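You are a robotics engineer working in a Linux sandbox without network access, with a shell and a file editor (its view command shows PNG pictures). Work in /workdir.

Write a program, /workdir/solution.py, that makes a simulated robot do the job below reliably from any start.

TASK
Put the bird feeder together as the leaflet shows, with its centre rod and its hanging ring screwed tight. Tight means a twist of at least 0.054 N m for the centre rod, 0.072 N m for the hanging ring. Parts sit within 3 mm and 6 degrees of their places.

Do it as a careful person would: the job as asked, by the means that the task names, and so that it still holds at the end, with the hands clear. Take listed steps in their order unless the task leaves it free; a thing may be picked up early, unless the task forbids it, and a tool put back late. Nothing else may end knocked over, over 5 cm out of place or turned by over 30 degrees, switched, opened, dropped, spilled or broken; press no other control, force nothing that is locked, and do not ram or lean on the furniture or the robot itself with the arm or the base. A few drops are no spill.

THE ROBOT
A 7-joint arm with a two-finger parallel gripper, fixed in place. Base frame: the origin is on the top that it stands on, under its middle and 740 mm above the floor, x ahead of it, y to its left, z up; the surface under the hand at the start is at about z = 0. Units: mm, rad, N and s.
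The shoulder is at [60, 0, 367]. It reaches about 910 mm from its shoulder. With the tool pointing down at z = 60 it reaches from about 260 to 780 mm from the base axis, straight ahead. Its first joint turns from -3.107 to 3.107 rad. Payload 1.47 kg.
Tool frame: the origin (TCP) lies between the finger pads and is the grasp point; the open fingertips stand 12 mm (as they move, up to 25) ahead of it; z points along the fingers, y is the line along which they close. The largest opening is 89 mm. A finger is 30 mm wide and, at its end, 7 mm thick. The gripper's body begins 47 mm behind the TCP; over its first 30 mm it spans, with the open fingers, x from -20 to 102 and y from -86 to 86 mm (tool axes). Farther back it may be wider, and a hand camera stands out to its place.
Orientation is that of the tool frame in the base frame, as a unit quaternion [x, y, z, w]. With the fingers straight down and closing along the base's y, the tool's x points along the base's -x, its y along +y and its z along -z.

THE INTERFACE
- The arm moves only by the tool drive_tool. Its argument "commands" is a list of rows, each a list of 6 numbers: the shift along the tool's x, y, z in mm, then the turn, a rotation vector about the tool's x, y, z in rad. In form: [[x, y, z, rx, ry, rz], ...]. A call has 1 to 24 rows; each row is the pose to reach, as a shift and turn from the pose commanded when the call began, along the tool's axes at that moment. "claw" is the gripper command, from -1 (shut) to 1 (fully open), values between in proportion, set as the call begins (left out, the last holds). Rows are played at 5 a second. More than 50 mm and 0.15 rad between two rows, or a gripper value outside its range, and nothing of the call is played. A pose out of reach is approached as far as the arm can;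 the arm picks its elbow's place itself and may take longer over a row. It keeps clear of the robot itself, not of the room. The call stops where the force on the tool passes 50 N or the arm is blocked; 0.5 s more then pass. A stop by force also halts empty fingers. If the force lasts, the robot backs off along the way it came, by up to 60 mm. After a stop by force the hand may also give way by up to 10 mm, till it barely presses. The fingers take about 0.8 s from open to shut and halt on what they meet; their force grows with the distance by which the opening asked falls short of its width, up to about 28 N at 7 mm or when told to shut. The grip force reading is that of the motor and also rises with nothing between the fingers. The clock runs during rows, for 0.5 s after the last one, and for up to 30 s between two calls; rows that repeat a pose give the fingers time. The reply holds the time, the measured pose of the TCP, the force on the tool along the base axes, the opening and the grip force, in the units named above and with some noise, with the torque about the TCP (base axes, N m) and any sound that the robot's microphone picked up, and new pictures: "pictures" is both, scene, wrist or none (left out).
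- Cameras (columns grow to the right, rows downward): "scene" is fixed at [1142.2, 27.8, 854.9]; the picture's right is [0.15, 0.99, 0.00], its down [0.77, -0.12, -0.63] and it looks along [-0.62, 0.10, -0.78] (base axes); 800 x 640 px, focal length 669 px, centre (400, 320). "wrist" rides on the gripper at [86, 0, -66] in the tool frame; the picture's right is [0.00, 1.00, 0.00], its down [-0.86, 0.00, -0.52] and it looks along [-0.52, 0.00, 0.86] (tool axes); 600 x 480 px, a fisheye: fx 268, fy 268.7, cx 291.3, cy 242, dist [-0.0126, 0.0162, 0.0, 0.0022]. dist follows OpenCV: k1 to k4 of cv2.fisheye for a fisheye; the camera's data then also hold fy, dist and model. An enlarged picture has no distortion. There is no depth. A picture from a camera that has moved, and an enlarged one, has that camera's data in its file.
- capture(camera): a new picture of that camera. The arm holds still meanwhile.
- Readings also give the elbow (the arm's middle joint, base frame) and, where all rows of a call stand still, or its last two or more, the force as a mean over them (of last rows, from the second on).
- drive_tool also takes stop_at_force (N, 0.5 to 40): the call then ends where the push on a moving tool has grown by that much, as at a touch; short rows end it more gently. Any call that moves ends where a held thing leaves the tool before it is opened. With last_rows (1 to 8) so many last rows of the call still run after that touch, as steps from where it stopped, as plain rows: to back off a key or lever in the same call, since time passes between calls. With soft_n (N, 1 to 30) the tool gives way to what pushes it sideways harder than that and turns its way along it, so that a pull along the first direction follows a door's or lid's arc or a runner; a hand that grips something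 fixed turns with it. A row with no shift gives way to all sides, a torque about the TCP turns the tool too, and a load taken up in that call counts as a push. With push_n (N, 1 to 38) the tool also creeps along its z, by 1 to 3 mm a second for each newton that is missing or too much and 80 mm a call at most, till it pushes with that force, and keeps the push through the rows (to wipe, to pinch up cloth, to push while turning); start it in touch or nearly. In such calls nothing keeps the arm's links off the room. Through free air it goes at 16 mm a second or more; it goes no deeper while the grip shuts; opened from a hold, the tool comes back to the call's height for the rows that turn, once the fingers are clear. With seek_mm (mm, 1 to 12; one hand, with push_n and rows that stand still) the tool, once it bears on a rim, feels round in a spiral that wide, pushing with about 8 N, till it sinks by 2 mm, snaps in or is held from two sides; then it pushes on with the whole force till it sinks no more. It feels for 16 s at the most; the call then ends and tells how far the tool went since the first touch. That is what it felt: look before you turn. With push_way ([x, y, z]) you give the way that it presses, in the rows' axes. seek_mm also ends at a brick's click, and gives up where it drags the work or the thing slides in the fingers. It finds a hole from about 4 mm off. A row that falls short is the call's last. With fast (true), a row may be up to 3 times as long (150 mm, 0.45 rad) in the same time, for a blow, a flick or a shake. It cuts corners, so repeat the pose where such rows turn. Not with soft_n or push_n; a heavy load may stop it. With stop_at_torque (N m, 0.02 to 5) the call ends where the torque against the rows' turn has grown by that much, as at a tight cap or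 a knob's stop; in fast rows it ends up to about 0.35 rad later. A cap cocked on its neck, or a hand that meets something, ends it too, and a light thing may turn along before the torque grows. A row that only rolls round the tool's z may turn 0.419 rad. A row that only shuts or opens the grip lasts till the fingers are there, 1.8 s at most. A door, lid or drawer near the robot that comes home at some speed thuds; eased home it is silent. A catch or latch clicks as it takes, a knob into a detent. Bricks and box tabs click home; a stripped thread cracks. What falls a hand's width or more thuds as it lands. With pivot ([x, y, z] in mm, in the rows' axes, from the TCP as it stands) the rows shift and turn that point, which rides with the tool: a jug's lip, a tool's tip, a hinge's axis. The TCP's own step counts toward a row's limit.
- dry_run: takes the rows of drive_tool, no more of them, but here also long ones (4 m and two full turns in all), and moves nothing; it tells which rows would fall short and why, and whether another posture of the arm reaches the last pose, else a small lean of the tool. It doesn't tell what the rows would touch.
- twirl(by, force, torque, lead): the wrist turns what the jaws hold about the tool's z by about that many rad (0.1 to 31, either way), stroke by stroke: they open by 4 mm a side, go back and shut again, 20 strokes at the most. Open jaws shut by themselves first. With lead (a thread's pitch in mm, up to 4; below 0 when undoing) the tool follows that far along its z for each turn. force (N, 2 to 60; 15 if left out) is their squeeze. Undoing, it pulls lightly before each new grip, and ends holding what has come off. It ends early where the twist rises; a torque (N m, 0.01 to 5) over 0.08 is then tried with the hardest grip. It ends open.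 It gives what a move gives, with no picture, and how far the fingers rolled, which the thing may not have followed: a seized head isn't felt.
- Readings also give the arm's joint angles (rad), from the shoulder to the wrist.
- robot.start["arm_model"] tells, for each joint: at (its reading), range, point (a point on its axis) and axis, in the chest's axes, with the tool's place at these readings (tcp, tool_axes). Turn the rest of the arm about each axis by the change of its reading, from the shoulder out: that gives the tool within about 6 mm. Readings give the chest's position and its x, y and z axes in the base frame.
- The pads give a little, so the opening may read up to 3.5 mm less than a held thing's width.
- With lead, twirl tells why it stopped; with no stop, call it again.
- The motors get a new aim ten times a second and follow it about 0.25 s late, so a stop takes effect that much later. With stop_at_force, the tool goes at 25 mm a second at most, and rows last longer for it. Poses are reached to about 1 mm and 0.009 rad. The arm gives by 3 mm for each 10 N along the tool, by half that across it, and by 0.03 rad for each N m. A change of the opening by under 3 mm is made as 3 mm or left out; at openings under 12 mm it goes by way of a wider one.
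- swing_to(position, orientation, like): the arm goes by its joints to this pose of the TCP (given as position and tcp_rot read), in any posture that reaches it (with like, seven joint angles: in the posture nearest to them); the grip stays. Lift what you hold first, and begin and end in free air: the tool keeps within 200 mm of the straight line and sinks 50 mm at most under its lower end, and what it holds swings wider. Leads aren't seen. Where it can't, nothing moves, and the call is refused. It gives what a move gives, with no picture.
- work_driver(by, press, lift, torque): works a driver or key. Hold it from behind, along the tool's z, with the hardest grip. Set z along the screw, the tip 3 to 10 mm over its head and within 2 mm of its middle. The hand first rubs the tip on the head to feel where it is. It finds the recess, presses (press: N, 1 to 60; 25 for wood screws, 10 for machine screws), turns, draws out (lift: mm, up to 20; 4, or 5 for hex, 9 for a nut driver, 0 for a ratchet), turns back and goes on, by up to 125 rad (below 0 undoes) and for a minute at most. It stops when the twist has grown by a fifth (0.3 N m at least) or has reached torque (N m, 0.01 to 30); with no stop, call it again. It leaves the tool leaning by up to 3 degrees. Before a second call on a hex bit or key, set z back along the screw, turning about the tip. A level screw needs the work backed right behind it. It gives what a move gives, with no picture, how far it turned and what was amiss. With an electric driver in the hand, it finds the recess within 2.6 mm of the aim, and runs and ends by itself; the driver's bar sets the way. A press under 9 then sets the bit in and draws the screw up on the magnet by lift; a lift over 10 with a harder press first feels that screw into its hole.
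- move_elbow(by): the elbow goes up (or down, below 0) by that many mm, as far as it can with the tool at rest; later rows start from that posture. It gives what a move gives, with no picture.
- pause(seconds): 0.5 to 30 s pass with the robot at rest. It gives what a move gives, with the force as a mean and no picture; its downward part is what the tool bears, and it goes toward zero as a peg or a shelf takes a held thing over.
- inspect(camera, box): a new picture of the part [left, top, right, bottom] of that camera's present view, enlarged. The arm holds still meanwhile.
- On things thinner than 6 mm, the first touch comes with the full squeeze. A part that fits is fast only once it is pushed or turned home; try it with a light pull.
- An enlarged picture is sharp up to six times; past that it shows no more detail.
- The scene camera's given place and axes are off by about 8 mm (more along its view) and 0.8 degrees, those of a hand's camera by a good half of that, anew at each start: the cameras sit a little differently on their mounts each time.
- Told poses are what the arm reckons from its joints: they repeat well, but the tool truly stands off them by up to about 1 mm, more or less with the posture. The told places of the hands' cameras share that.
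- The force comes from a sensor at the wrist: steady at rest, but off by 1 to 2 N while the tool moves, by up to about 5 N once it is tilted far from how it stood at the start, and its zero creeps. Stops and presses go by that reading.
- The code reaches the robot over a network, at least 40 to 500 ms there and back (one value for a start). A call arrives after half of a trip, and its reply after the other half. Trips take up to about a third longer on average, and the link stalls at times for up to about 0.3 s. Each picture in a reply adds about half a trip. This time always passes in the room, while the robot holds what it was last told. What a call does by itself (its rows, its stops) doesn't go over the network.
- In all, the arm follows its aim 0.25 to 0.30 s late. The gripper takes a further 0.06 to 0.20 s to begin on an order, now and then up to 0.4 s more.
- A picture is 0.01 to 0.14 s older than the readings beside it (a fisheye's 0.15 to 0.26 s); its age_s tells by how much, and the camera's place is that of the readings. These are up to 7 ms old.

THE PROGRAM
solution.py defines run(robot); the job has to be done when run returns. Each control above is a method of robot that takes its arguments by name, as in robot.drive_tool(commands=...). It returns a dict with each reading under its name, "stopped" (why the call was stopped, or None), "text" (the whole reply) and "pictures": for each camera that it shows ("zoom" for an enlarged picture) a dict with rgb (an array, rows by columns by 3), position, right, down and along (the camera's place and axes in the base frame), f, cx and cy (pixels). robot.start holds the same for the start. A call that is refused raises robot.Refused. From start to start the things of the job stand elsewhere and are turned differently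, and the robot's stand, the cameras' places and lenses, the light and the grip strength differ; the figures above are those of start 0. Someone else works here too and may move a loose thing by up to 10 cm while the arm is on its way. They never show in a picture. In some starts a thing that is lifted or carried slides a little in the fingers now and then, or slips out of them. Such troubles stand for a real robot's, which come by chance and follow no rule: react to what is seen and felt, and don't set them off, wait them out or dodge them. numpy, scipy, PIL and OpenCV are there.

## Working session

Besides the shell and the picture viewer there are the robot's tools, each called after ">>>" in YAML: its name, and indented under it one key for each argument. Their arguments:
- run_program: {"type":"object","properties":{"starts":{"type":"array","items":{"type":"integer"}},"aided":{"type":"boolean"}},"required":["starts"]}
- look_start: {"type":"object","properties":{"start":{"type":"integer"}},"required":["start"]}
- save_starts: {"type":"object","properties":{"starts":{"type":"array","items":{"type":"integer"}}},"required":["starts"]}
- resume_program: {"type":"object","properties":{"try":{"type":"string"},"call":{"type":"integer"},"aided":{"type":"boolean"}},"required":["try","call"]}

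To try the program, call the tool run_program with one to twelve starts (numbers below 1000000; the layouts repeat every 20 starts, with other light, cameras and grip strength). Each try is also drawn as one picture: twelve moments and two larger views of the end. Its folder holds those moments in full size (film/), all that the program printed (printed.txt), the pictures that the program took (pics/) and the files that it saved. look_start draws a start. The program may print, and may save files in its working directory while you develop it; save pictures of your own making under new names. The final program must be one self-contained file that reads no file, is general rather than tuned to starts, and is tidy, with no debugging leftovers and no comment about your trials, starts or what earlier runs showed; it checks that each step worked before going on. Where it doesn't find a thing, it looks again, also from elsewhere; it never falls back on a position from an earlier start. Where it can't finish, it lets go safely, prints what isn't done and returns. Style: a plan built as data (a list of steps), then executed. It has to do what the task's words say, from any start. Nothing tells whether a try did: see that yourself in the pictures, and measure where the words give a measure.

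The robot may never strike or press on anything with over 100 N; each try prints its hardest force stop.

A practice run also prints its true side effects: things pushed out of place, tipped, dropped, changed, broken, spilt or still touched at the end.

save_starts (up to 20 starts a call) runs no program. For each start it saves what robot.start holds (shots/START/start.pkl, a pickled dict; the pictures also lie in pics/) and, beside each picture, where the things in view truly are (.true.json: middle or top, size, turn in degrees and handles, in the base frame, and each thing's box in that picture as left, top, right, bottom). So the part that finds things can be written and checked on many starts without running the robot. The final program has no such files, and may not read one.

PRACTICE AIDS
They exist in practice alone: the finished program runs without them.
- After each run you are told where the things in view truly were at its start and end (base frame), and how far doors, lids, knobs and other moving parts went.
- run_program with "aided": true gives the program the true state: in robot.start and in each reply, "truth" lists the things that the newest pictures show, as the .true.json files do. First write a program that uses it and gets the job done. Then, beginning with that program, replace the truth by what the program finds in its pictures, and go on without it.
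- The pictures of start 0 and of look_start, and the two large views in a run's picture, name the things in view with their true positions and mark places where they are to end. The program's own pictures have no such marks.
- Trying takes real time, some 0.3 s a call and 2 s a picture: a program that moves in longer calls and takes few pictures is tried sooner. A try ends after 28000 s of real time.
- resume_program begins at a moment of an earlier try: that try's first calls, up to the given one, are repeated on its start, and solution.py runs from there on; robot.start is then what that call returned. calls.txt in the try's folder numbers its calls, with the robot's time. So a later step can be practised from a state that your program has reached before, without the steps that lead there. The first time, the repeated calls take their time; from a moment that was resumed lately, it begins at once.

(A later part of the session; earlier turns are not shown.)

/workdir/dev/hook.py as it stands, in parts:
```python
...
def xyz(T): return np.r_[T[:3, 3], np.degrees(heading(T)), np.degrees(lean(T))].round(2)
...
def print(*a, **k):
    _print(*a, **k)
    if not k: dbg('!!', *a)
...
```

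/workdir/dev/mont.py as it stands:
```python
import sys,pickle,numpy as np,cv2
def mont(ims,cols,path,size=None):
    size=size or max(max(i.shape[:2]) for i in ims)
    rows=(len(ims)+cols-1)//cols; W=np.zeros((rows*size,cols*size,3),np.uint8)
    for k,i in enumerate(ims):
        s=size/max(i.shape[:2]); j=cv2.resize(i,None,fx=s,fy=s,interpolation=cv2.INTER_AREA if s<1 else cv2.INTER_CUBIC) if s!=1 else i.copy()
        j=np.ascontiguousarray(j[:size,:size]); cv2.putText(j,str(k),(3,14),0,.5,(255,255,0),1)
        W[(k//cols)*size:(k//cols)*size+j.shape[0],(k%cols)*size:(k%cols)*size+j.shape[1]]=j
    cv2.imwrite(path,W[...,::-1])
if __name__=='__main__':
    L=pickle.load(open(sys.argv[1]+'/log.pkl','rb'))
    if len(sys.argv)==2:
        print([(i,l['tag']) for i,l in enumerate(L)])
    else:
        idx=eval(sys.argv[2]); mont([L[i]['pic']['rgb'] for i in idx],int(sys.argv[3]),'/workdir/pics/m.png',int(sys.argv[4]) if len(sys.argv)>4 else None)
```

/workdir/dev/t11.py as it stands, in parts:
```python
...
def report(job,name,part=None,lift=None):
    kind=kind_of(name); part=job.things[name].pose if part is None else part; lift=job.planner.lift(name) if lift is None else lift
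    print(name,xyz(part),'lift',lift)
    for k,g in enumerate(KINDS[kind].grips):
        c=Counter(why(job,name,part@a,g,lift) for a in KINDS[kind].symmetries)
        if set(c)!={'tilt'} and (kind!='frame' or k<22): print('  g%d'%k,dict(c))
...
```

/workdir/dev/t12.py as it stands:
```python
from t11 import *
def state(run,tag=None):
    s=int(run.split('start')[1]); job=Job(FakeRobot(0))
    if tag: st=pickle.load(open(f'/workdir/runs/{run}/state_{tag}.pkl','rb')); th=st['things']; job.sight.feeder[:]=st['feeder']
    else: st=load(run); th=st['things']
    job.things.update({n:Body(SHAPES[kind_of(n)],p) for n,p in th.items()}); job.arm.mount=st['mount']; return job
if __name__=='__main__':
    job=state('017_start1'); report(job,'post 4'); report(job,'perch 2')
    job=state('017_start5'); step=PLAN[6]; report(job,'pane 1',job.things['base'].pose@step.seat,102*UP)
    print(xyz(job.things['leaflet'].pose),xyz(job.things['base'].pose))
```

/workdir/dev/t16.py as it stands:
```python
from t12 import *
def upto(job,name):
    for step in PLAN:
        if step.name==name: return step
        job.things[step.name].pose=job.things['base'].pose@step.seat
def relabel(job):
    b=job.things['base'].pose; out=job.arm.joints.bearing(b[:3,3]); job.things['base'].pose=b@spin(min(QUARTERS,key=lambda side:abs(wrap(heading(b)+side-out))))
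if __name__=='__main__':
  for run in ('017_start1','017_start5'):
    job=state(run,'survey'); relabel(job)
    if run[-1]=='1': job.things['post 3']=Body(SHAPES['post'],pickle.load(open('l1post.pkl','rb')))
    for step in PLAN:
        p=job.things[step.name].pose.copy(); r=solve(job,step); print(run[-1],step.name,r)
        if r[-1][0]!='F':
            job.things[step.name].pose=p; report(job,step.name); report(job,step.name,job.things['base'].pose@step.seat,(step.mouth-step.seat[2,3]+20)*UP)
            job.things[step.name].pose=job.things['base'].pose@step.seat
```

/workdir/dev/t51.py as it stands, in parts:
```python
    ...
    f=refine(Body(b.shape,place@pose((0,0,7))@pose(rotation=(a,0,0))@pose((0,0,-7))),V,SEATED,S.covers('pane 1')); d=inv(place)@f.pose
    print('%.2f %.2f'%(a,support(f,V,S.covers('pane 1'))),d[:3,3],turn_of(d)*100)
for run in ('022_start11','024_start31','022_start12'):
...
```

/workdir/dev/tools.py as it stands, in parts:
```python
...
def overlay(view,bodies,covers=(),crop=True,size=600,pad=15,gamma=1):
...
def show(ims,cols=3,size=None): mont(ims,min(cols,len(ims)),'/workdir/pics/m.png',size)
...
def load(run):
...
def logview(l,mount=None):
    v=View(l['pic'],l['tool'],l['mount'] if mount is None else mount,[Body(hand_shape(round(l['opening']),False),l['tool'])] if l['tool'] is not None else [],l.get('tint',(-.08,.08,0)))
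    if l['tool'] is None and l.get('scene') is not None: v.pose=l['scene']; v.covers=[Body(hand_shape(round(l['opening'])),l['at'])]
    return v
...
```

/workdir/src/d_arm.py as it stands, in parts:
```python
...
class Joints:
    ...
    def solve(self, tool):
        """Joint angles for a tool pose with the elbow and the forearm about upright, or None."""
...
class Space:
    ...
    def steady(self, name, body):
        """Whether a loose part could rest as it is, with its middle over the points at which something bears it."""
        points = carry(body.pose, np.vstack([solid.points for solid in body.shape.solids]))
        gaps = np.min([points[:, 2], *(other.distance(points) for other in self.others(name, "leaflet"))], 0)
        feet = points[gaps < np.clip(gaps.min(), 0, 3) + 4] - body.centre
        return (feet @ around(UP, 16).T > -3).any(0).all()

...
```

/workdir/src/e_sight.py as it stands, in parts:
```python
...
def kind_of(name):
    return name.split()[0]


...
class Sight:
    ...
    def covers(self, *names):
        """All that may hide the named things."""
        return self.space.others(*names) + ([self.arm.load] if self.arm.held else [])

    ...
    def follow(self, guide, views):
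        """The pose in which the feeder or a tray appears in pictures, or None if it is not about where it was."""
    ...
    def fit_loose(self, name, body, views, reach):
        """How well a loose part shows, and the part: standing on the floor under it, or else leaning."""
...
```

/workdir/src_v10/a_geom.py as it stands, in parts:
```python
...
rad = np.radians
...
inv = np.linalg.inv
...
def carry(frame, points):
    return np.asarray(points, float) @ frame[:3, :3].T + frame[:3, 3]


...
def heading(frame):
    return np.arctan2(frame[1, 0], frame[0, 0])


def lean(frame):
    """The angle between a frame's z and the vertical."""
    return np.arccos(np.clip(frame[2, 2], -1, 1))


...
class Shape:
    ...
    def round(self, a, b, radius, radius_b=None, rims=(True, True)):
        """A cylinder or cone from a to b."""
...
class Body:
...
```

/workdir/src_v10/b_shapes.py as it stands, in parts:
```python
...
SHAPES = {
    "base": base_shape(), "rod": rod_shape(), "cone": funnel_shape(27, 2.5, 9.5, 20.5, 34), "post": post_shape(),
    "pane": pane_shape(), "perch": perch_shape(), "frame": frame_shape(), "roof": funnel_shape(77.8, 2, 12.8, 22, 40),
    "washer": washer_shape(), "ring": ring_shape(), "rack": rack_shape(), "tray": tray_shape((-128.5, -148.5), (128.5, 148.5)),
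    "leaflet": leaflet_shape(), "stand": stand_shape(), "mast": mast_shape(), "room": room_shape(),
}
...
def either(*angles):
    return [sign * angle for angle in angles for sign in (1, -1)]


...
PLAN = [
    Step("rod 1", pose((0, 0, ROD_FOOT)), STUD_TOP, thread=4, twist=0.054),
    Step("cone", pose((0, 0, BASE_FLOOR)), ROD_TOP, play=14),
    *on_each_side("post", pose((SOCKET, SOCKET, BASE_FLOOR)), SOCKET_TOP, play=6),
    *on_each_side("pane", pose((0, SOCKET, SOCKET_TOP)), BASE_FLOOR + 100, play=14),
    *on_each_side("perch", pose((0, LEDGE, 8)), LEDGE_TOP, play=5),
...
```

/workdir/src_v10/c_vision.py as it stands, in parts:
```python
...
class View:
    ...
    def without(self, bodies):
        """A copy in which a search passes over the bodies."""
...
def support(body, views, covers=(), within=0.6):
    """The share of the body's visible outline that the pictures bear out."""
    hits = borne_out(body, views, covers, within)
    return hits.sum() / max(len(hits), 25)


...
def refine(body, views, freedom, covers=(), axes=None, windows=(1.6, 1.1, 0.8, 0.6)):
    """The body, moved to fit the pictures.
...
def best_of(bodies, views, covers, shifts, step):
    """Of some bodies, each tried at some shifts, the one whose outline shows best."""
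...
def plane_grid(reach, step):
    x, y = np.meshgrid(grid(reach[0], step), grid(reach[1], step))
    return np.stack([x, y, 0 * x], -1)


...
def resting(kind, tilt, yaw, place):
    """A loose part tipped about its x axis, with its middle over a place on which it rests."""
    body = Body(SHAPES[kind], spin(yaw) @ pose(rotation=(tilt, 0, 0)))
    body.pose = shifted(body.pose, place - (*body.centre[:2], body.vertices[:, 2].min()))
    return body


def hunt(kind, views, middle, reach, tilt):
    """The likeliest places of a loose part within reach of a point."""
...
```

```bash
cd /workdir/dev; cat v.py; cd ../runs; for s in 220 221 224 229 223 225 226 228; do echo "=== $s"; grep -v -E "above|merits|follow|side view" 035_start$s/dbg.log | sed -n '/LET FALL \(post 2\|pane\)/,$p' | grep -E "loose|spot|study|!!|plan" | head -14 | cut -c1-130; done
```

```text
from tools import *
# v.py run idx,idx,.. [raw]  : logged pictures with the model (as known when taken) drawn in
L=load(sys.argv[1]); ims=[]; raw=len(sys.argv)>3 and 'r' in sys.argv[3]; nxt=len(sys.argv)>3 and 'n' in sys.argv[3]
for i in eval('['+sys.argv[2]+']'):
    l=L['views'][i]; v=logview(l); src=L['views'][i+1] if nxt and i+1<len(L['views']) else (dict(things=L['things']) if nxt else l)
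    B=[b for n,b in bodies(src).items() if n not in('stand','mast','leaflet','room')]
    if l['held']: B.append(Body(SHAPES[l['held'][0]],l.get('at',l['tool'])@l['held'][1]))
    im=cv2.resize(v.rgb,(600,600*v.size[1]//v.size[0])); im=(255*(im/255.)**.75).astype(np.uint8); k=600/v.size[0]
    if not raw:
        for j,b in enumerate(B):
            P=visible_edges(b,v,[o for o in B if o is not b],5)[0]
            for u in (v.project(P)+.5)*k-.5: cv2.circle(im,tuple((u*16).astype(int).tolist()),12,(255,0,255) if not(l['held'] and b is B[-1]) else (0,255,255),-1,16,4)
    cv2.putText(im,'%d #%d'%(i,l['call']),(5,20),0,.6,(255,255,0),2); ims.append(im)
show(ims,int(sys.argv[4]) if len(sys.argv)>4 else 3)
=== 220
#172 p35 !! LET FALL post 2 [400. 293. 127.] from 77
#175 p35 !! post 2: let fall
#181 p37   loose 0.32 [384.62 311.16   2.52  80.4   24.73] False
#181 p37   loose 0.26 [342.87 274.38   4.    14.89   0.  ] True
#181 p37   loose 0.16 [395.71 332.55   4.    70.75   0.  ] True
#181 p37   loose 0.72 [399.69 319.16  10.71 -52.92  89.93] True
#181 p37   loose 0.83 [321.1  257.25  11.04 127.21  89.98] True
#181 p37 spot post 2 0.83 [321.1  257.25  11.04 127.21  89.98]
#191 p40 study post 2 0.95 [320.57 258.43  11.04 127.28  89.87] [360.35 288.71  11.15] True
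#191 p40 study post 2 0.95 [320.54 258.46  11.08 127.27  89.88] [360.32 288.74  11.18] True
#191 p40 !! post 2: no grip is in reach
#191 p40 plan post 2 final grip 0 [330.82 356.82 108.99  44.98]
#225 p49 study post 3 0.90 [321.13 257.57  10.95 127.28  89.92] [360.9  287.87  11.02] True
#225 p49 study post 3 0.91 [321.12 257.58  10.95 127.28  89.92] [360.9  287.87  11.03] True
=== 221
#173 p35 !! LET FALL post 2 [482. 292. 112.] from 62
#176 p35 !! post 2: let fall
#182 p37   loose 0.14 [651.19 256.16   0.   108.69   0.  ] True
#182 p37   loose 0.19 [639.73 397.93  11.88 -44.68  94.19] True
#182 p37   loose 0.17 [582.88 341.28   9.12 135.33  90.38] True
#182 p37   loose 0.13 [357.13 258.01   0.4  144.65  80.46] True
#182 p37 spot post 2 0.32 [503.48 253.93   4.12 136.16   0.39]
#188 p39   loose 0.12 [372.72 266.76   4.    58.99   0.  ] True
#188 p39   loose 0.10 [370.87 306.71   4.   100.84   0.  ] True
#188 p39   loose 0.09 [453.97 351.04   4.    84.32   0.  ] True
#188 p39   loose 0.17 [357.12 249.99  -6.15 145.81  78.04] True
#188 p39   loose 0.12 [429.55 348.73  23.57 -37.82 102.02] True
#188 p39   loose 0.18 [302.37 349.18   9.81  46.21  91.51] True
#188 p39 spot post 2 0.42 [469.27 288.     4.25 134.85   0.61]
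=== 224
#125 p36 !! LET FALL post 2 [389. 297. 109.] from 59
#128 p36 !! post 2: let fall
#134 p38   loose 0.42 [367.25 278.56   5.99  10.84  34.9 ] False
#134 p38   loose 0.37 [318.96 334.13   4.     8.15   0.  ] True
#134 p38   loose 0.56 [ 350.76  261.04   10.91 -142.87   91.73] True
#134 p38   loose 0.84 [286.76 338.27  10.46  36.25  90.25] True
#134 p38 spot post 2 0.84 [286.76 338.27  10.46  36.25  90.25]
#143 p41 study post 2 0.88 [346.15 257.73  11.52  36.34  90.02] [316.52 298.01  11.5 ] True
#143 p41 study post 2 0.89 [346.16 257.74  11.55  36.34  90.01] [316.53 298.02  11.53] True
#143 p41 !! post 2: no grip is in reach
#143 p41 plan post 2 final grip 0 [330.67 356.77 108.99  44.66]
#147 p42 !! post 2: the part is not where it was seen
#153 p44   loose 0.48 [309.55 342.38   5.92  39.36  17.27] False
#153 p44   loose 0.49 [308.77 343.44   3.15  39.16  27.33] False
=== 229
#172 p35 !! LET FALL post 2 [715. 154. 102.] from 52
#175 p35 !! post 2: let fall
#181 p37   loose 0.12 [780.02  80.69   0.    72.16   0.  ] True
#181 p37   loose 0.17 [770.77  87.59  21.28 -49.42  81.4 ] False
#181 p37   loose 0.17 [769.16  74.04  -4.06 135.01  65.73] False
#181 p37   loose 0.19 [695.8   20.44  34.61 134.84  94.01] False
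#181 p37 spot post 2 0.32 [712.2  167.57   4.1   45.02   0.49]
#187 p39   loose 0.11 [758.31 221.6    4.    58.69   0.  ] True
#187 p39   loose 0.10 [657.19 250.56  15.73 -44.67  92.7 ] True
#187 p39   loose 0.09 [585.87 179.97  13.91 135.14  89.01] True
#187 p39   loose 0.10 [625.32 285.74  12.64 -45.26  88.1 ] True
#187 p39 spot post 2 0.33 [713.07 167.62   4.34  44.81   0.43]
#193 p41   loose 0.05 [302.96  49.74   0.    70.57   0.  ] True
#193 p41   loose 0.08 [530.92 213.14   0.    77.86   0.  ] True
=== 223
#263 p61 !! LET FALL pane 2 [290. 349. 103.] from 63
#266 p61 !! pane 2: let fall
#272 p63   loose 0.18 [286.15 344.89   4.   145.93   0.  ] True
#272 p63   loose 0.47 [253.32 401.92  10.01  45.     5.89] True
#272 p63   loose 0.49 [234.54 383.11  10.1   44.93   5.91] True
#272 p63   loose 0.59 [ 344.41  340.62   12.14 -134.89   87.02] True
#272 p63   loose 0.49 [282.8  402.33   7.1   45.21  83.06] True
#272 p63   loose 0.72 [338.16 396.9   20.14 -44.85  90.17] True
#272 p63 spot pane 2 0.72 [338.16 396.9   20.14 -44.85  90.17]
#281 p66 study pane 2 0.86 [277.65 337.18  19.04 -44.89  89.93] [305.88 365.52  19.09] True
#281 p66 study pane 2 0.86 [277.65 337.18  19.04 -44.89  89.93] [305.88 365.52  19.09] True
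#281 p66 plan pane 2 None grip 16 [317.29 376.96  40.39  45.12]
#309 p72 study pane 2 0.92 [605.96 258.01   1.01  45.24  89.94] [577.55 286.18   1.05] True
#309 p72 study pane 2 0.92 [605.95 258.01   1.01  45.24  89.94] [577.55 286.18   1.05] True
=== 225
#289 p68 !! LET FALL pane 2 [697. 341.  95.] from 55
#292 p68 !! pane 2: let fall
#298 p70   loose 0.40 [782.89 175.95   4.    45.42   0.  ] True
#298 p70   loose 0.40 [782.79 175.79   4.    45.45   0.  ] True
#298 p70   loose 0.08 [799.83 466.38   0.   132.62   0.  ] True
#298 p70   loose 0.33 [ 576.69  411.92   -4.83 -123.22   79.53] True
#298 p70   loose 0.50 [662.03 324.86   4.33 135.32  90.77] True
#298 p70   loose 0.45 [718.74 382.06   5.36 -44.9   89.77] True
#298 p70 spot pane 2 0.50 [662.03 324.86   4.33 135.32  90.77]
#304 p72   loose 0.34 [803.15 337.91  -0.06 134.01  17.56] False
#304 p72   loose 0.43 [820.97 320.73   2.54 134.08  17.5 ] False
#304 p72   loose 0.06 [554.5  169.08   0.    98.85   0.  ] True
#304 p72   loose 0.55 [718.62 380.97  13.99 -44.77  88.15] False
#304 p72   loose 0.57 [662.2  324.05  13.9  135.32  91.45] False
=== 226
#269 p60 !! LET FALL pane 1 [328. 312.  97.] from 57
#272 p60 !! pane 1: let fall
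#278 p62   loose 0.45 [467.64 354.23   6.81 133.81  21.46] True
#278 p62   loose 0.28 [468.14 392.09   0.   134.22   0.  ] True
#278 p62   loose 0.44 [240.29 337.3   22.4   41.87  23.76] True
#278 p62   loose 0.52 [468.24 376.22  -0.32  44.65  88.92] True
#278 p62   loose 0.47 [466.13 376.86   2.9   44.63  93.38] True
#278 p62   loose 0.38 [ 535.09  319.98    7.47 -142.94   98.61] True
#278 p62 spot pane 1 0.56 [322.41 322.89   4.27 130.16   5.83]
#284 p64   loose 0.46 [466.27 363.85  -4.45 133.07  12.93] False
#284 p64   loose 0.45 [477.13 347.95  -1.39 132.98  14.82] False
#284 p64   loose 0.48 [466.98 361.29  -0.99 132.96  13.1 ] False
#284 p64   loose 0.41 [ 273.85   38.48   -1.45 -141.3    86.72] True
#284 p64   loose 0.45 [224.48 102.45   1.03  40.2   89.44] True
=== 228
#270 p64 !! LET FALL pane 2 [303. 275. 108.] from 67
#273 p64 !! pane 2: let fall
#279 p66   loose 0.33 [241.46 323.32   0.    44.8    0.  ] True
#279 p66   loose 0.29 [259.92 341.72   0.    44.89   0.  ] True
#279 p66   loose 0.32 [417.82 419.69  -1.01 136.19   4.61] True
#279 p66   loose 0.47 [251.54 100.67   6.34  43.33  93.15] True
#279 p66   loose 0.33 [374.84 399.67   9.83 134.32  86.47] True
#279 p66   loose 0.48 [306.33  98.43  11.98 -46.03 105.  ] True
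#279 p66 spot pane 2 0.66 [331.2  320.38   3.92 134.9    0.31]
#285 p68   loose 0.21 [486.71 370.75   0.   135.52   0.  ] True
#285 p68   loose 0.21 [467.97 389.02   0.   134.55   0.  ] True
#285 p68   loose 0.25 [448.6  409.15   0.   134.43   0.  ] True
#285 p68   loose 0.28 [480.49 127.9    7.6  -45.92  89.79] True
#285 p68   loose 0.28 [505.64 154.39   8.46 -44.15  91.35] True
```

```bash
cd /workdir/dev; cat > t95.py <<'E'
from tools import *
ims=[]
for s,i in ((221,36),(229,37),(220,37),(224,37),(225,69),(226,61),(228,65),(223,98),(224,12)):
    import itertools
    with open(f'../runs/035_start{s}/log.stream','rb') as f:
        for _ in range(i+1): l=pickle.load(f)
    im=l['pic']['rgb']; im=(255*(im/255.)**.8).astype(np.uint8)[40:560,40:560].copy(); cv2.putText(im,'%d p%d'%(s,i),(5,20),0,.7,(255,255,0),2); ims.append(im)
show(ims,3)
E
python3 t95.py
```

```text
(no output)
```

View /workdir/pics/m.png

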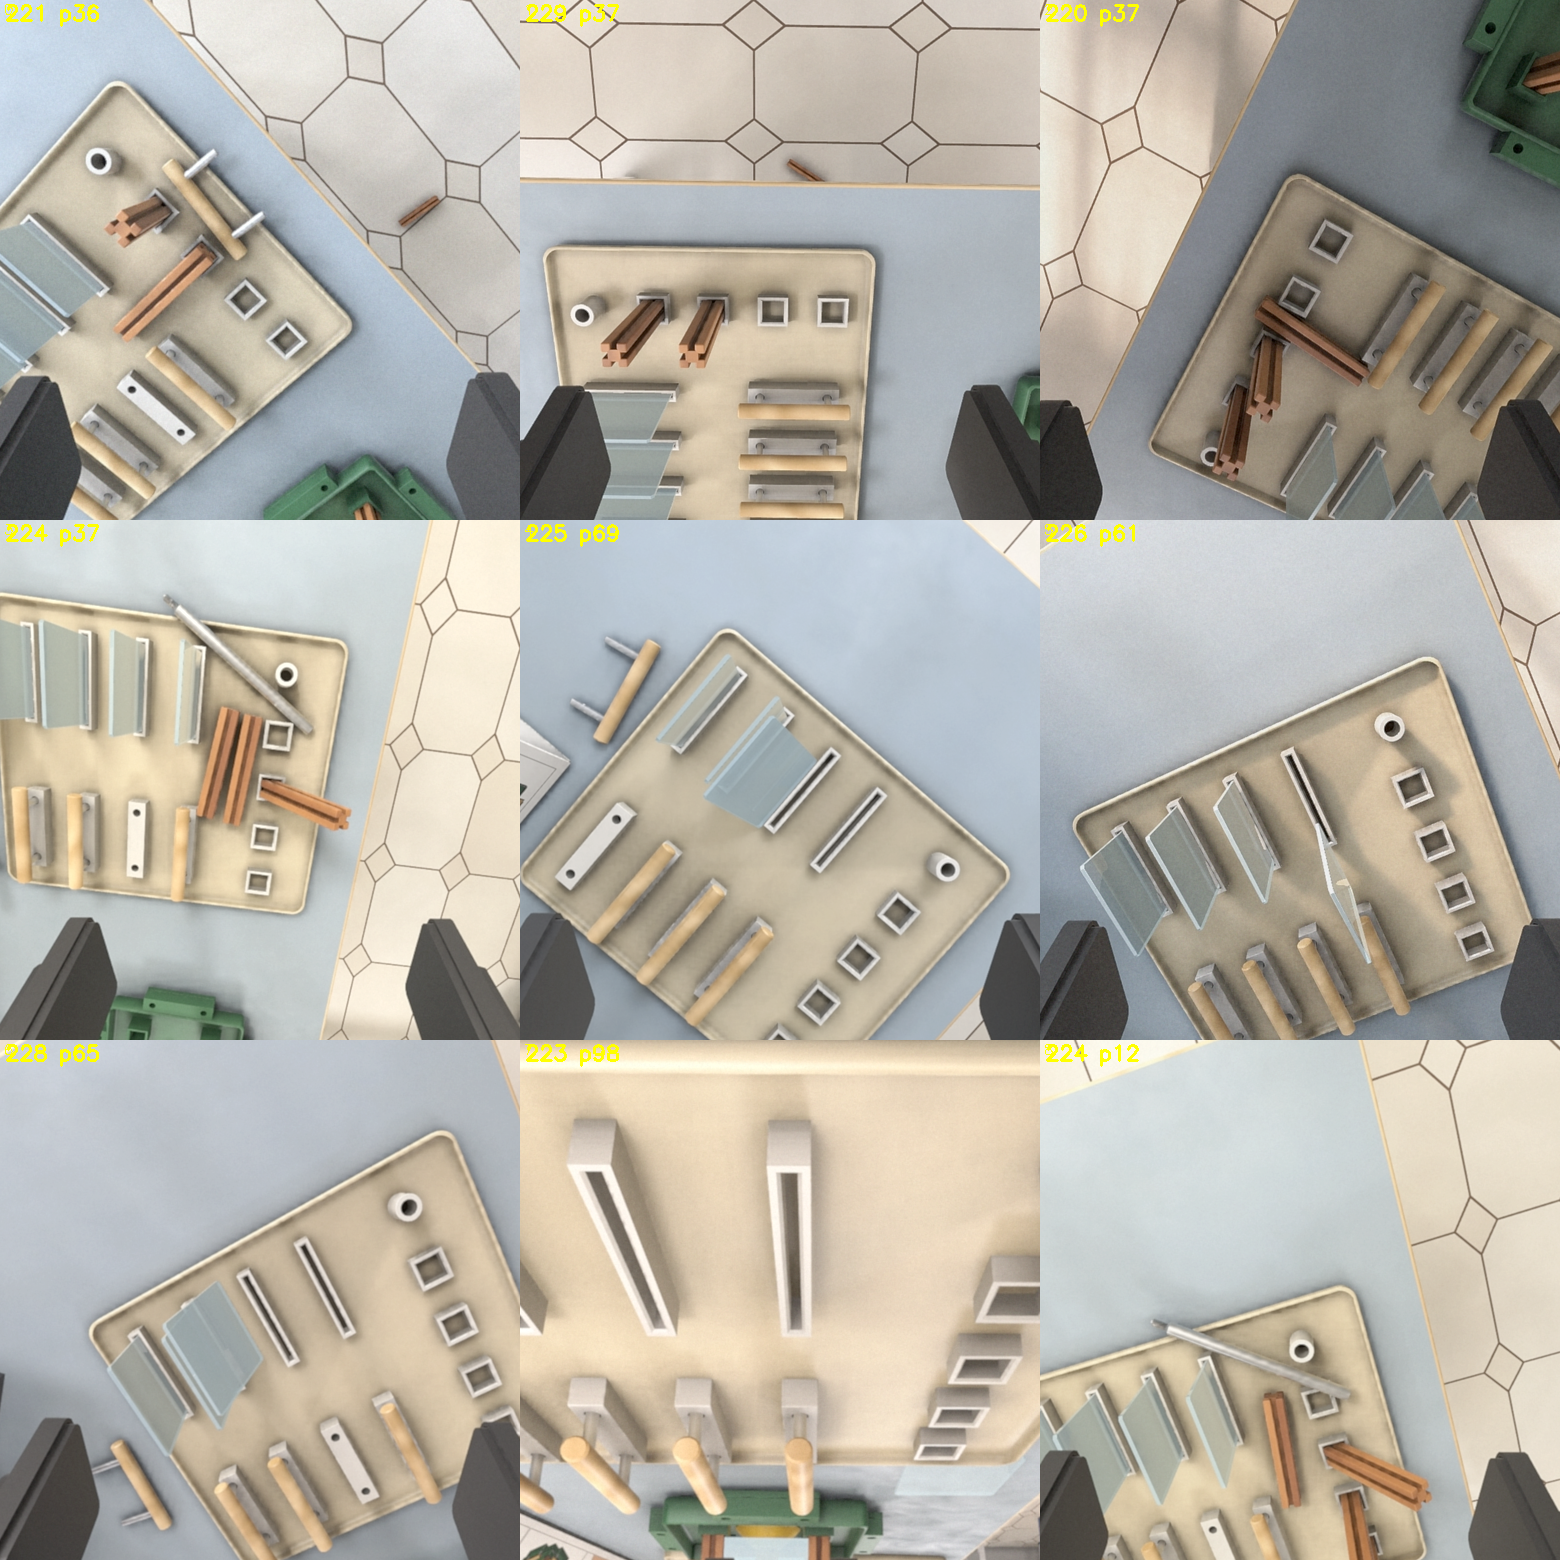

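```bash
cd /workdir/dev; cat > t96.py <<'E'
from t16 import *
def dbg(*a): pass
def at(run,k):
    with open(f'../runs/{run}/log.stream','rb') as f:
        for _ in range(k+1): l=pickle.load(f)
    job=state(run,'survey')
    for n in list(job.things):
        if n not in l['things']: job.things.pop(n)
    for n,p in l['things'].items(): job.things[n]=Body(SHAPES[kind_of(n)],p.copy())
    return job,l
CASES=(('035_start223',95,'pane 4'),('035_start220',63,'post 4'),('035_start224',21,'rod 1'))
if __name__=='__main__':
  for run,k,name in CASES:
    job,l=at(run,k); print(run); report(job,name); print(solve(job,[s for s in PLAN if s.name==name][0]))
E
timeout 400 python3 t96.py 2>&1 | cut -c1-170; cd ../runs; grep -E "slipped out|has slid" 0{25,26,28,29,30,34}_start*/dbg.log | cut -c1-110; grep -E "study|!!|spot" 035_start224/dbg.log | sed -n 6,32p | cut -c1-140
```

```text
035_start223
pane 4 [549.04 314.36   1.11  45.25  90.05] lift [ 0.  0. 15.]
  g14 {'tilt': 2, 'table': 2}
  g15 {'post 1@0': 1, 'tilt': 2, 'table': 1}
  g16 {'tilt': 2, 'post 1@2': 1, 'table': 1}
  g17 {'post 1@2': 1, 'tilt': 2, 'table': 1}
  g18 {'tilt': 2, 'table': 2}
  g19 {'table': 2, 'tilt': 2}
  g20 {'tilt': 2, 'table': 2}
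  g21 {'table': 2, 'tilt': 2}
  g22 {'tilt': 2, 'table': 2}
  g23 {'table': 2, 'tilt': 2}
  g24 {'tilt': 2, 'wrist': 1, 'rack@0': 1}
  g25 {'rack@0': 1, 'tilt': 2, 'wrist': 1}
  g26 {'tilt': 2, 'wrist': 1, 'rack@0': 1}
  g27 {'rack@0': 1, 'tilt': 2, 'wrist': 1}
  g28 {'tilt': 2, 'wrist': 1, 'rack@0': 1}
  g29 {'rack@0': 1, 'tilt': 2, 'wrist': 1}
  g30 {'tilt': 2, 'wrist': 1, 'rack@0': 1}
  g31 {'rack@0': 1, 'tilt': 2, 'wrist': 1}
  g32 {'tilt': 2, 'wrist': 1, 'rack@0': 1}
  g33 {'rack@0': 1, 'tilt': 2, 'wrist': 1}
  g34 {'tilt': 2, 'wrist': 1, 'rack@0': 1}
  g35 {'rack@0': 1, 'tilt': 2, 'wrist': 1}
  g36 {'tilt': 2, 'wrist': 1, 'rack@0': 1}
  g37 {'rack@0': 1, 'tilt': 2, 'wrist': 1}
['NONE 1s']
035_start220
post 4 [399.44 320.32  10.78 -52.81  89.34] lift [ 0.  0. 55.]
  g5 {'tilt': 6, 'wrist': 1, 'table': 1}
  g6 {'tilt': 6, 'table': 1, 'wrist': 1}
  g7 {'tilt': 6, 'wrist': 1, 'table': 1}
  g8 {'tilt': 6, 'table': 1, 'wrist': 1}
  g9 {'tilt': 6, 'wrist': 1, 'table': 1}
  g10 {'tilt': 6, 'table': 1, 'wrist': 1}
  g11 {'tilt': 6, 'wrist': 1, 'table': 1}
  g12 {'tilt': 6, 'rack@0': 1, 'wrist': 1}
  g13 {'tilt': 6, 'wrist': 1, 'rack@0': 1}
  g14 {'tilt': 6, 'rack@0': 1, 'wrist': 1}
  g15 {'tilt': 6, 'wrist': 1, 'rack@0': 1}
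  g16 {'tilt': 6, 'rack@0': 1, 'wrist': 1}
  g17 {'tilt': 6, 'wrist': 1, 'rack@0': 1}
  g18 {'tilt': 6, 'rack@0': 1, 'wrist': 1}
['NONE 2s']
035_start224
rod 1 [264.99 390.06 -11.11  38.86  77.86] lift [ 0.  0. 35.]
  g1 {'tilt': 23, 'table': 1}
  g2 {'tilt': 23, 'table': 1}
  g3 {'tilt': 17, 'table': 7}
  g4 {'tilt': 17, 'table': 7}
  g5 {'tilt': 16, 'table': 8}
  g6 {'tilt': 16, 'table': 8}
  g7 {'tilt': 15, 'table': 9}
  g8 {'tilt': 15, 'table': 9}
  g9 {'tilt': 15, 'table': 9}
  g10 {'tilt': 15, 'table': 9}
  g11 {'tilt': 15, 'table': 6, 'rack@0': 2, 'post 2@0': 1}
  g12 {'tilt': 15, 'table': 6, 'rack@0': 2, 'post 2@0': 1}
  g13 {'tilt': 15, 'table': 6, 'rack@0': 2, 'post 2@0': 1}
  g14 {'tilt': 15, 'table': 6, 'rack@0': 2, 'post 2@0': 1}
  g15 {'tilt': 15, 'table': 9}
  g16 {'tilt': 15, 'table': 9}
['NONE 1s']
026_start60/dbg.log:#490 p126 !! washer: the part slipped out of the fingers
026_start76/dbg.log:#285 p72 !! pane 4: the part slipped out of the fingers
026_start77/dbg.log:#215 p51 !! pane 1: the part slipped out of the fingers
028_start136/dbg.log:#240 p58 !! pane 2: the part slipped out of the fingers
029_start143/dbg.log:#223 p51 !! pane 1: the part slipped out of the fingers
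030_start151/dbg.log:#483 p126 !! ring: the part slipped out of the fingers
034_start180/dbg.log:#471 p117 !! washer: the part slipped out of the fingers
034_start185/dbg.log:#242 p58 !! pane 1: the part slipped out of the fingers
034_start189/dbg.log:#222 p51 !! pane 1: the part slipped out of the fingers
034_start189/dbg.log:#378 p93 !! pane 3: the part slipped out of the fingers
034_start193/dbg.log:#492 p124 !! washer: the part slipped out of the fingers
#26 p9 spot frame 0.91 [ 806.23 -141.22    4.     44.79    0.  ]
#26 p9 spot cone 0.86 [716.45 -43.78   4.    -6.25   0.  ]
#26 p9 !! drops ['pane 1', 'perch 1', 'post 2', 'rod 1']
#35 p10 !! LET FALL rod 1 [285. 395. 132.] from 52
#38 p10 !! rod 1: let fall
#44 p12 spot rod 1 0.61 [344.63 373.76  16.84 -83.93  91.48]
#50 p14 spot rod 1 0.65 [264.99 390.06 -11.11  38.86  77.86]
#56 p16 spot rod 1 0.65 [264.99 390.06 -11.11  38.86  77.86]
#62 p18 spot rod 1 0.65 [264.99 390.06 -11.11  38.86  77.86]
#71 p21 study rod 1 0.54 [268.71 382.56  16.19  35.56  90.4 ] [315.38 318.2   15.62] True
#71 p21 study rod 1 0.57 [379.78 230.41  18.82  36.2   90.16] [332.82 294.56  18.59] False
#71 p21 study rod 1 0.65 [196.48 355.49  10.41  95.18  92.86] [275.6  362.11   6.44] True
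#71 p21 study rod 1 0.63 [344.58 369.1    5.87 -84.51  88.55] [265.45 361.68   7.88] True
#71 p21 study rod 1 0.41 [331.72 358.06  16.55 -12.95  26.19] [354.58 331.45  87.89] True
#71 p21 study rod 1 0.30 [ 354.99  265.86    5.88 -122.98   86.23] [290.25 311.71  11.11] True
#71 p21 study rod 1 0.55 [268.86 381.72  17.62  36.49  89.75] [315.83 317.59  17.97] False
#71 p21 study rod 1 0.53 [267.75 384.    17.02  35.96  90.51] [314.47 319.68  16.32] False
#71 p21 study rod 1 0.54 [ 268.85  381.63   17.56 -143.62   89.73] [315.86 317.52  17.94] False
#71 p21 study rod 1 0.51 [262.41 390.48  17.69  36.4   89.76] [309.41 326.37  18.03] False
#71 p21 study rod 1 0.55 [268.93 381.63  17.77  36.29  89.73] [315.93 317.51  18.14] False
#71 p21 !! rod 1: no grip is in reach
#77 p23 spot rod 1 0.66 [344.14 373.35  14.77 -84.18  91.04]
#83 p25 spot rod 1 0.66 [344.14 373.35  14.77 -84.18  91.04]
#89 p27 spot rod 1 0.66 [344.14 373.35  14.77 -84.18  91.04]
#95 p29 spot rod 1 0.66 [344.14 373.35  14.77 -84.18  91.04]
#95 p29 !! FAILED rod 1
#125 p36 !! LET FALL post 2 [389. 297. 109.] from 59
```

```bash
cd /workdir/dev; cat > t97.py <<'E'
from t96 import *
def views_of(run,idx):
    out=[]
    with open(f'../runs/{run}/log.stream','rb') as f:
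        for k in range(max(idx)+1):
            l=pickle.load(f)
            if k in idx: out.append(logview(l)); out[-1].slack=.8
    return out
C=(('035_start225',(69,70),'pane 2',(697,341)),('035_start228',(65,66),'pane 2',(303,275)),('035_start226',(61,62),'pane 1',(328,312)))
if __name__=='__main__':
  ims=[]; res={}
  for run,idx,name,xy in C:
    job,l=at(run,idx[1]); views=views_of(run,idx); S=job.sight; S.follow('rack',views)
    bare=[v.without(S.covers(name)) for v in views]; best=(0,None)
    for tilt in eval(sys.argv[1]):
        t=time.time()
        for body in hunt('pane',bare,np.r_[xy,3],210,rad(tilt)):
            shown,b=S.fit_loose(name,body,bare,9); st=job.space.steady(name,b)
            print(run[-3:],tilt,'%.2f'%shown,st,xyz(inv(job.things['rack'].pose)@b.pose).round(),'%.0fs'%(time.time()-t))
            best=max(best,(shown*(1 if st else .6),b),key=score)
    res[run]=best[1].pose
    ims+=[overlay(v,[best[1]],pad=60,size=400) for v in views]
  show(ims,6); pickle.dump(res,open('/tmp/lean.pkl','wb'))
E
timeout 500 python3 t97.py "(25,)" 2>&1 | cut -c1-120
```

```text
follow rack 0.69 [ 0.48 -0.56  0.75 -0.03]
225 25 0.36 False [ 28. 265.  14.  -3.  41.] 15s
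225 25 0.27 False [229.  40.   0. -90.  26.] 16s
225 25 0.43 False [121. 251.   3.  -0.  14.] 18s
follow rack 0.71 [ 0.61 -0.68  0.54  0.02]
228 25 0.60 False [ 62. 256.   2.  -2.  28.] 13s
228 25 0.70 False [ 60. 253.   2.  -1.  26.] 15s
228 25 0.43 False [ 123.  -58.    2. -179.   19.] 17s
follow rack 0.73 [ 0.74 -0.82  0.71 -0.06]
226 25 0.36 False [ 76. -58.   6.  -2.  27.] 13s
226 25 0.37 False [ 60. -58.  -1.   0.  26.] 15s
226 25 0.40 False [156. -58.  10.   7.  17.] 16s
```

View /workdir/pics/m.png

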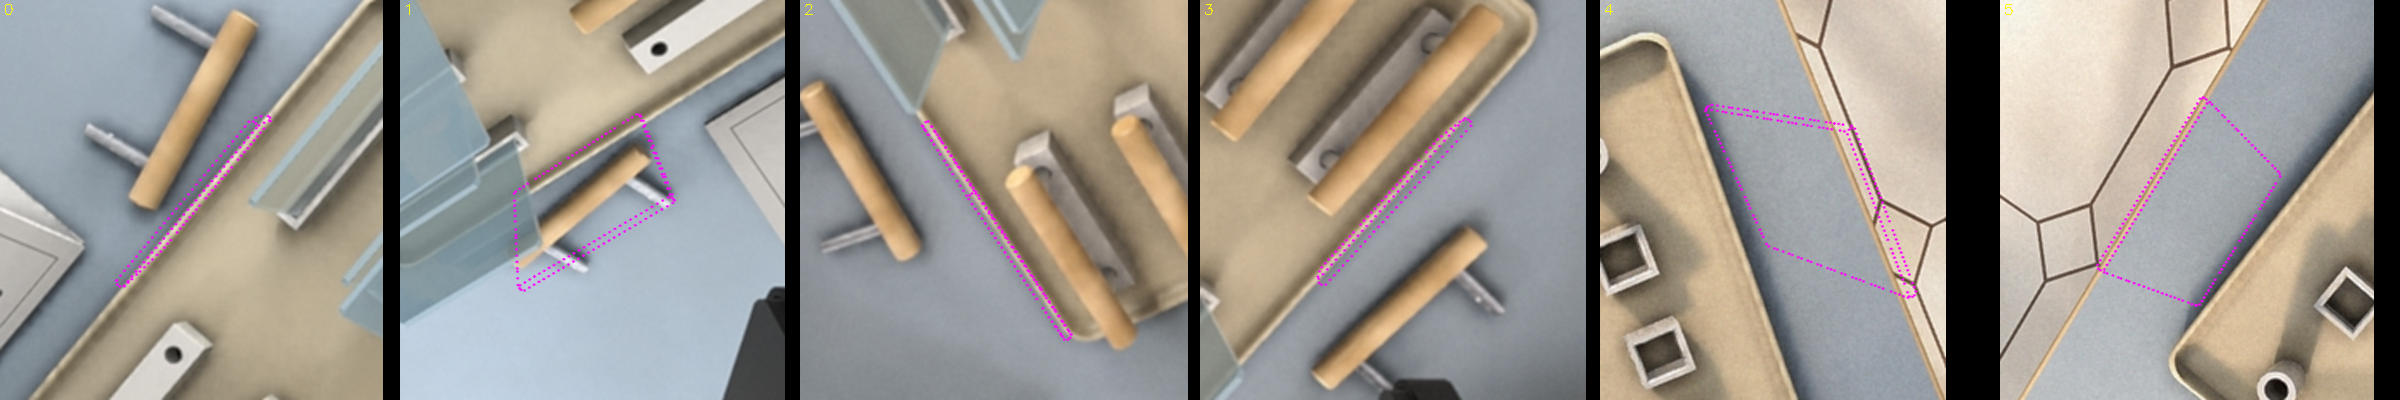

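```bash
cd /workdir/dev; cat > t98.py <<'E'
from t97 import *
ims=[]; res={}
for run,idx,name,xy in C[:2]:
    job,l=at(run,idx[1]); views=views_of(run,idx); S=job.sight; S.follow('rack',views); R=job.things['rack'].pose; t=time.time()
    bare=[v.without([b for b in S.covers(name) if not b.shape.clear]) for v in views]
    mid=carry(R,(167.6,144,4)); finds=[]
    for tilt in rad(either(20,27,34,41,48,56,64,72)):
        b=resting('pane',tilt,heading(R),mid)
        b=best_of([b],bare,(),plane_grid((24,110),2.5).reshape(-1,3)@R[:3,:3].T,2.5)
        finds.append((support(refine(b,views,(2,2,2,.04,.04,.04),S.covers(name)),views,S.covers(name)),b))
    finds.sort(key=score,reverse=True); best=(0,None)
    for s,b in finds[:4]:
        shown,f=S.fit_loose(name,b,bare,6); st=job.space.steady(name,f)
        print(run[-3:],'%.2f %.2f'%(s,shown),st,xyz(inv(R)@f.pose).round(),'%.0fs'%(time.time()-t)); best=max(best,(shown*(1 if st else .6),f),key=score)
    ims+=[overlay(v,[best[1]],pad=60,size=400) for v in views]
    job.things[name]=best[1]; report(job,name); print(solve(job,[s for s in PLAN if s.name==name][0])); report(job,'pane 3')
show(ims,4)
E
timeout 500 python3 t98.py 2>&1 | cut -c1-120 | grep -v -E "g(2[4-9]|3[0-9])"
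```

```text
follow rack 0.69 [ 0.48 -0.56  0.75 -0.03]
225 0.74 0.79 True [159. 126.   3.  -0.  34.] 4s
225 0.73 0.59 True [164. 249.  11.   1.  25.] 6s
225 0.67 0.35 False [173. 230.   9.  -1.  42.] 9s
225 0.55 0.30 False [163. 204.   8.   1.  22.] 11s
pane 2 [701.43 335.5    3.25  45.11  34.11] lift [ 0.  0. 45.]
  g0 {'pane 3@0': 1, 'wrist': 1, 'tilt': 2}
  g1 {'pane 3@0': 1, 'wrist': 1, 'tilt': 2}
  g2 {'pane 3@0': 1, 'wrist': 1, 'tilt': 2}
  g3 {'pane 3@0': 1, 'wrist': 1, 'tilt': 2}
  g4 {'pane 3@0': 1, 'wrist': 1, 'tilt': 2}
  g5 {'pane 3@0': 1, 'wrist': 1, 'tilt': 2}
  g6 {'pane 3@0': 1, 'wrist': 1, 'tilt': 2}
  g7 {'pane 3@0': 1, 'wrist': 1, 'tilt': 2}
  g8 {'pane 3@0': 1, 'wrist': 1, 'tilt': 2}
  g9 {'pane 3@0': 1, 'wrist': 1, 'tilt': 2}
  g10 {'pane 3@0': 1, 'wrist': 1, 'tilt': 2}
  g11 {'pane 3@0': 1, 'wrist': 1, 'tilt': 2}
  g12 {'pane 3@0': 1, 'wrist': 1, 'tilt': 2}
  g13 {'pane 3@0': 1, 'wrist': 1, 'tilt': 2}
  g14 {'ikxxx': 1, 'tilt': 3}
  g15 {'tilt': 3, 'ikxxx': 1}
  g16 {'ikxxx': 1, 'tilt': 3}
  g17 {'tilt': 3, 'ikxxx': 1}
  g18 {'ikxxx': 1, 'tilt': 2, 'rack@0': 1}
  g19 {'tilt': 2, 'rack@0': 1, 'ikxxx': 1}
  g20 {'ikxxx': 1, 'tilt': 3}
  g21 {'tilt': 3, 'ikxxx': 1}
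  g22 {'ikxxx': 1, 'tilt': 3}
  g23 {'tilt': 3, 'ikxxx': 1}
['NONE 1s']
pane 3 [678.23 370.74   4.    45.22   0.  ] lift [ 0.  0. 85.]
  g0 {'pane 2@3': 1, 'wrist': 1, 'tilt': 2}
  g1 {'pane 2@3': 1, 'wrist': 1, 'tilt': 2}
  g2 {'pane 2@3': 1, 'wrist': 1, 'tilt': 2}
  g3 {'pane 2@3': 1, 'wrist': 1, 'tilt': 2}
  g4 {'pane 2@3': 1, 'wrist': 1, 'tilt': 2}
  g5 {'pane 2@3': 1, 'wrist': 1, 'tilt': 2}
  g6 {'pane 2@3': 1, 'wrist': 1, 'tilt': 2}
  g7 {'pane 2@3': 1, 'wrist': 1, 'tilt': 2}
  g8 {'pane 2@3': 1, 'wrist': 1, 'tilt': 2}
  g9 {'pane 2@3': 1, 'wrist': 1, 'tilt': 2}
  g10 {'pane 2@3': 1, 'wrist': 1, 'tilt': 2}
  g11 {'pane 2@3': 1, 'wrist': 1, 'tilt': 2}
  g12 {'pane 2@3': 1, 'wrist': 1, 'tilt': 2}
  g13 {'pane 2@3': 1, 'wrist': 1, 'tilt': 2}
  g14 {'pane 2@0': 1, 'pane 4@0': 1, 'tilt': 2}
  g15 {'pane 4@0': 1, 'pane 2@0': 1, 'tilt': 2}
  g16 {'pane 2@0': 1, 'pane 4@0': 1, 'tilt': 2}
  g17 {'pane 4@0': 1, 'pane 2@0': 1, 'tilt': 2}
follow rack 0.71 [ 0.61 -0.68  0.54  0.02]
228 0.84 0.83 True [175. 143.   3.  -0.  21.] 4s
228 0.76 0.72 False [174. 205.   6.  -1.  21.] 7s
228 0.74 0.76 True [169. 253.   9.   0.  27.] 9s
228 0.68 0.82 True [175. 142.   6.   0.  23.] 12s
pane 2 [277.68 277.04   3.26 134.63  21.23] lift [ 0.  0. 55.]
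  g0 {'pane 3@0': 2, 'tilt': 2}
  g1 {'pane 3@0': 2, 'tilt': 2}
  g2 {'pane 3@0': 2, 'tilt': 2}
  g3 {'pane 3@0': 2, 'tilt': 2}
  g4 {'pane 3@0': 2, 'tilt': 2}
  g5 {'pane 3@0': 2, 'tilt': 2}
  g6 {'pane 3@0': 2, 'tilt': 2}
  g7 {'pane 3@0': 2, 'tilt': 2}
  g8 {'pane 3@0': 2, 'tilt': 2}
  g9 {'pane 3@0': 2, 'tilt': 2}
  g10 {'pane 3@0': 2, 'tilt': 2}
  g11 {'pane 3@0': 2, 'tilt': 2}
  g12 {'pane 3@0': 2, 'tilt': 2}
  g13 {'pane 3@0': 2, 'tilt': 2}
  g14 {'wrist': 1, 'tilt': 3}
  g15 {'tilt': 3, 'pane 3@4': 1}
  g16 {'wrist': 1, 'tilt': 3}
  g17 {'tilt': 3, 'pane 3@4': 1}
  g20 {'wrist': 1, 'tilt': 3}
  g21 {'tilt': 3, 'ok': 1}
  g22 {'wrist': 1, 'tilt': 3}
  g23 {'tilt': 3, 'table': 1}
['lie/g21', 'rack/g15', 'F/g3']
pane 3 [265.18 254.22   4.   134.92   0.  ] lift [ 0.  0. 25.]
  g0 {'ok': 2, 'tilt': 2}
  g1 {'ok': 2, 'tilt': 2}
  g2 {'ok': 2, 'tilt': 2}
  g3 {'ok': 2, 'tilt': 2}
  g4 {'ok': 2, 'tilt': 2}
  g5 {'ok': 2, 'tilt': 2}
  g6 {'ok': 2, 'tilt': 2}
  g7 {'ok': 2, 'tilt': 2}
  g8 {'ok': 2, 'tilt': 2}
  g9 {'ok': 2, 'tilt': 2}
  g10 {'ok': 2, 'tilt': 2}
  g11 {'ok': 2, 'tilt': 2}
  g12 {'ok': 2, 'tilt': 2}
  g13 {'ok': 2, 'tilt': 2}
  g14 {'wrist': 1, 'pane 4@0': 1, 'tilt': 2}
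  g15 {'wrist': 1, 'ok': 1, 'tilt': 2}
  g16 {'wrist': 1, 'stand@0': 1, 'tilt': 2}
  g17 {'wrist': 1, 'ok': 1, 'tilt': 2}
```

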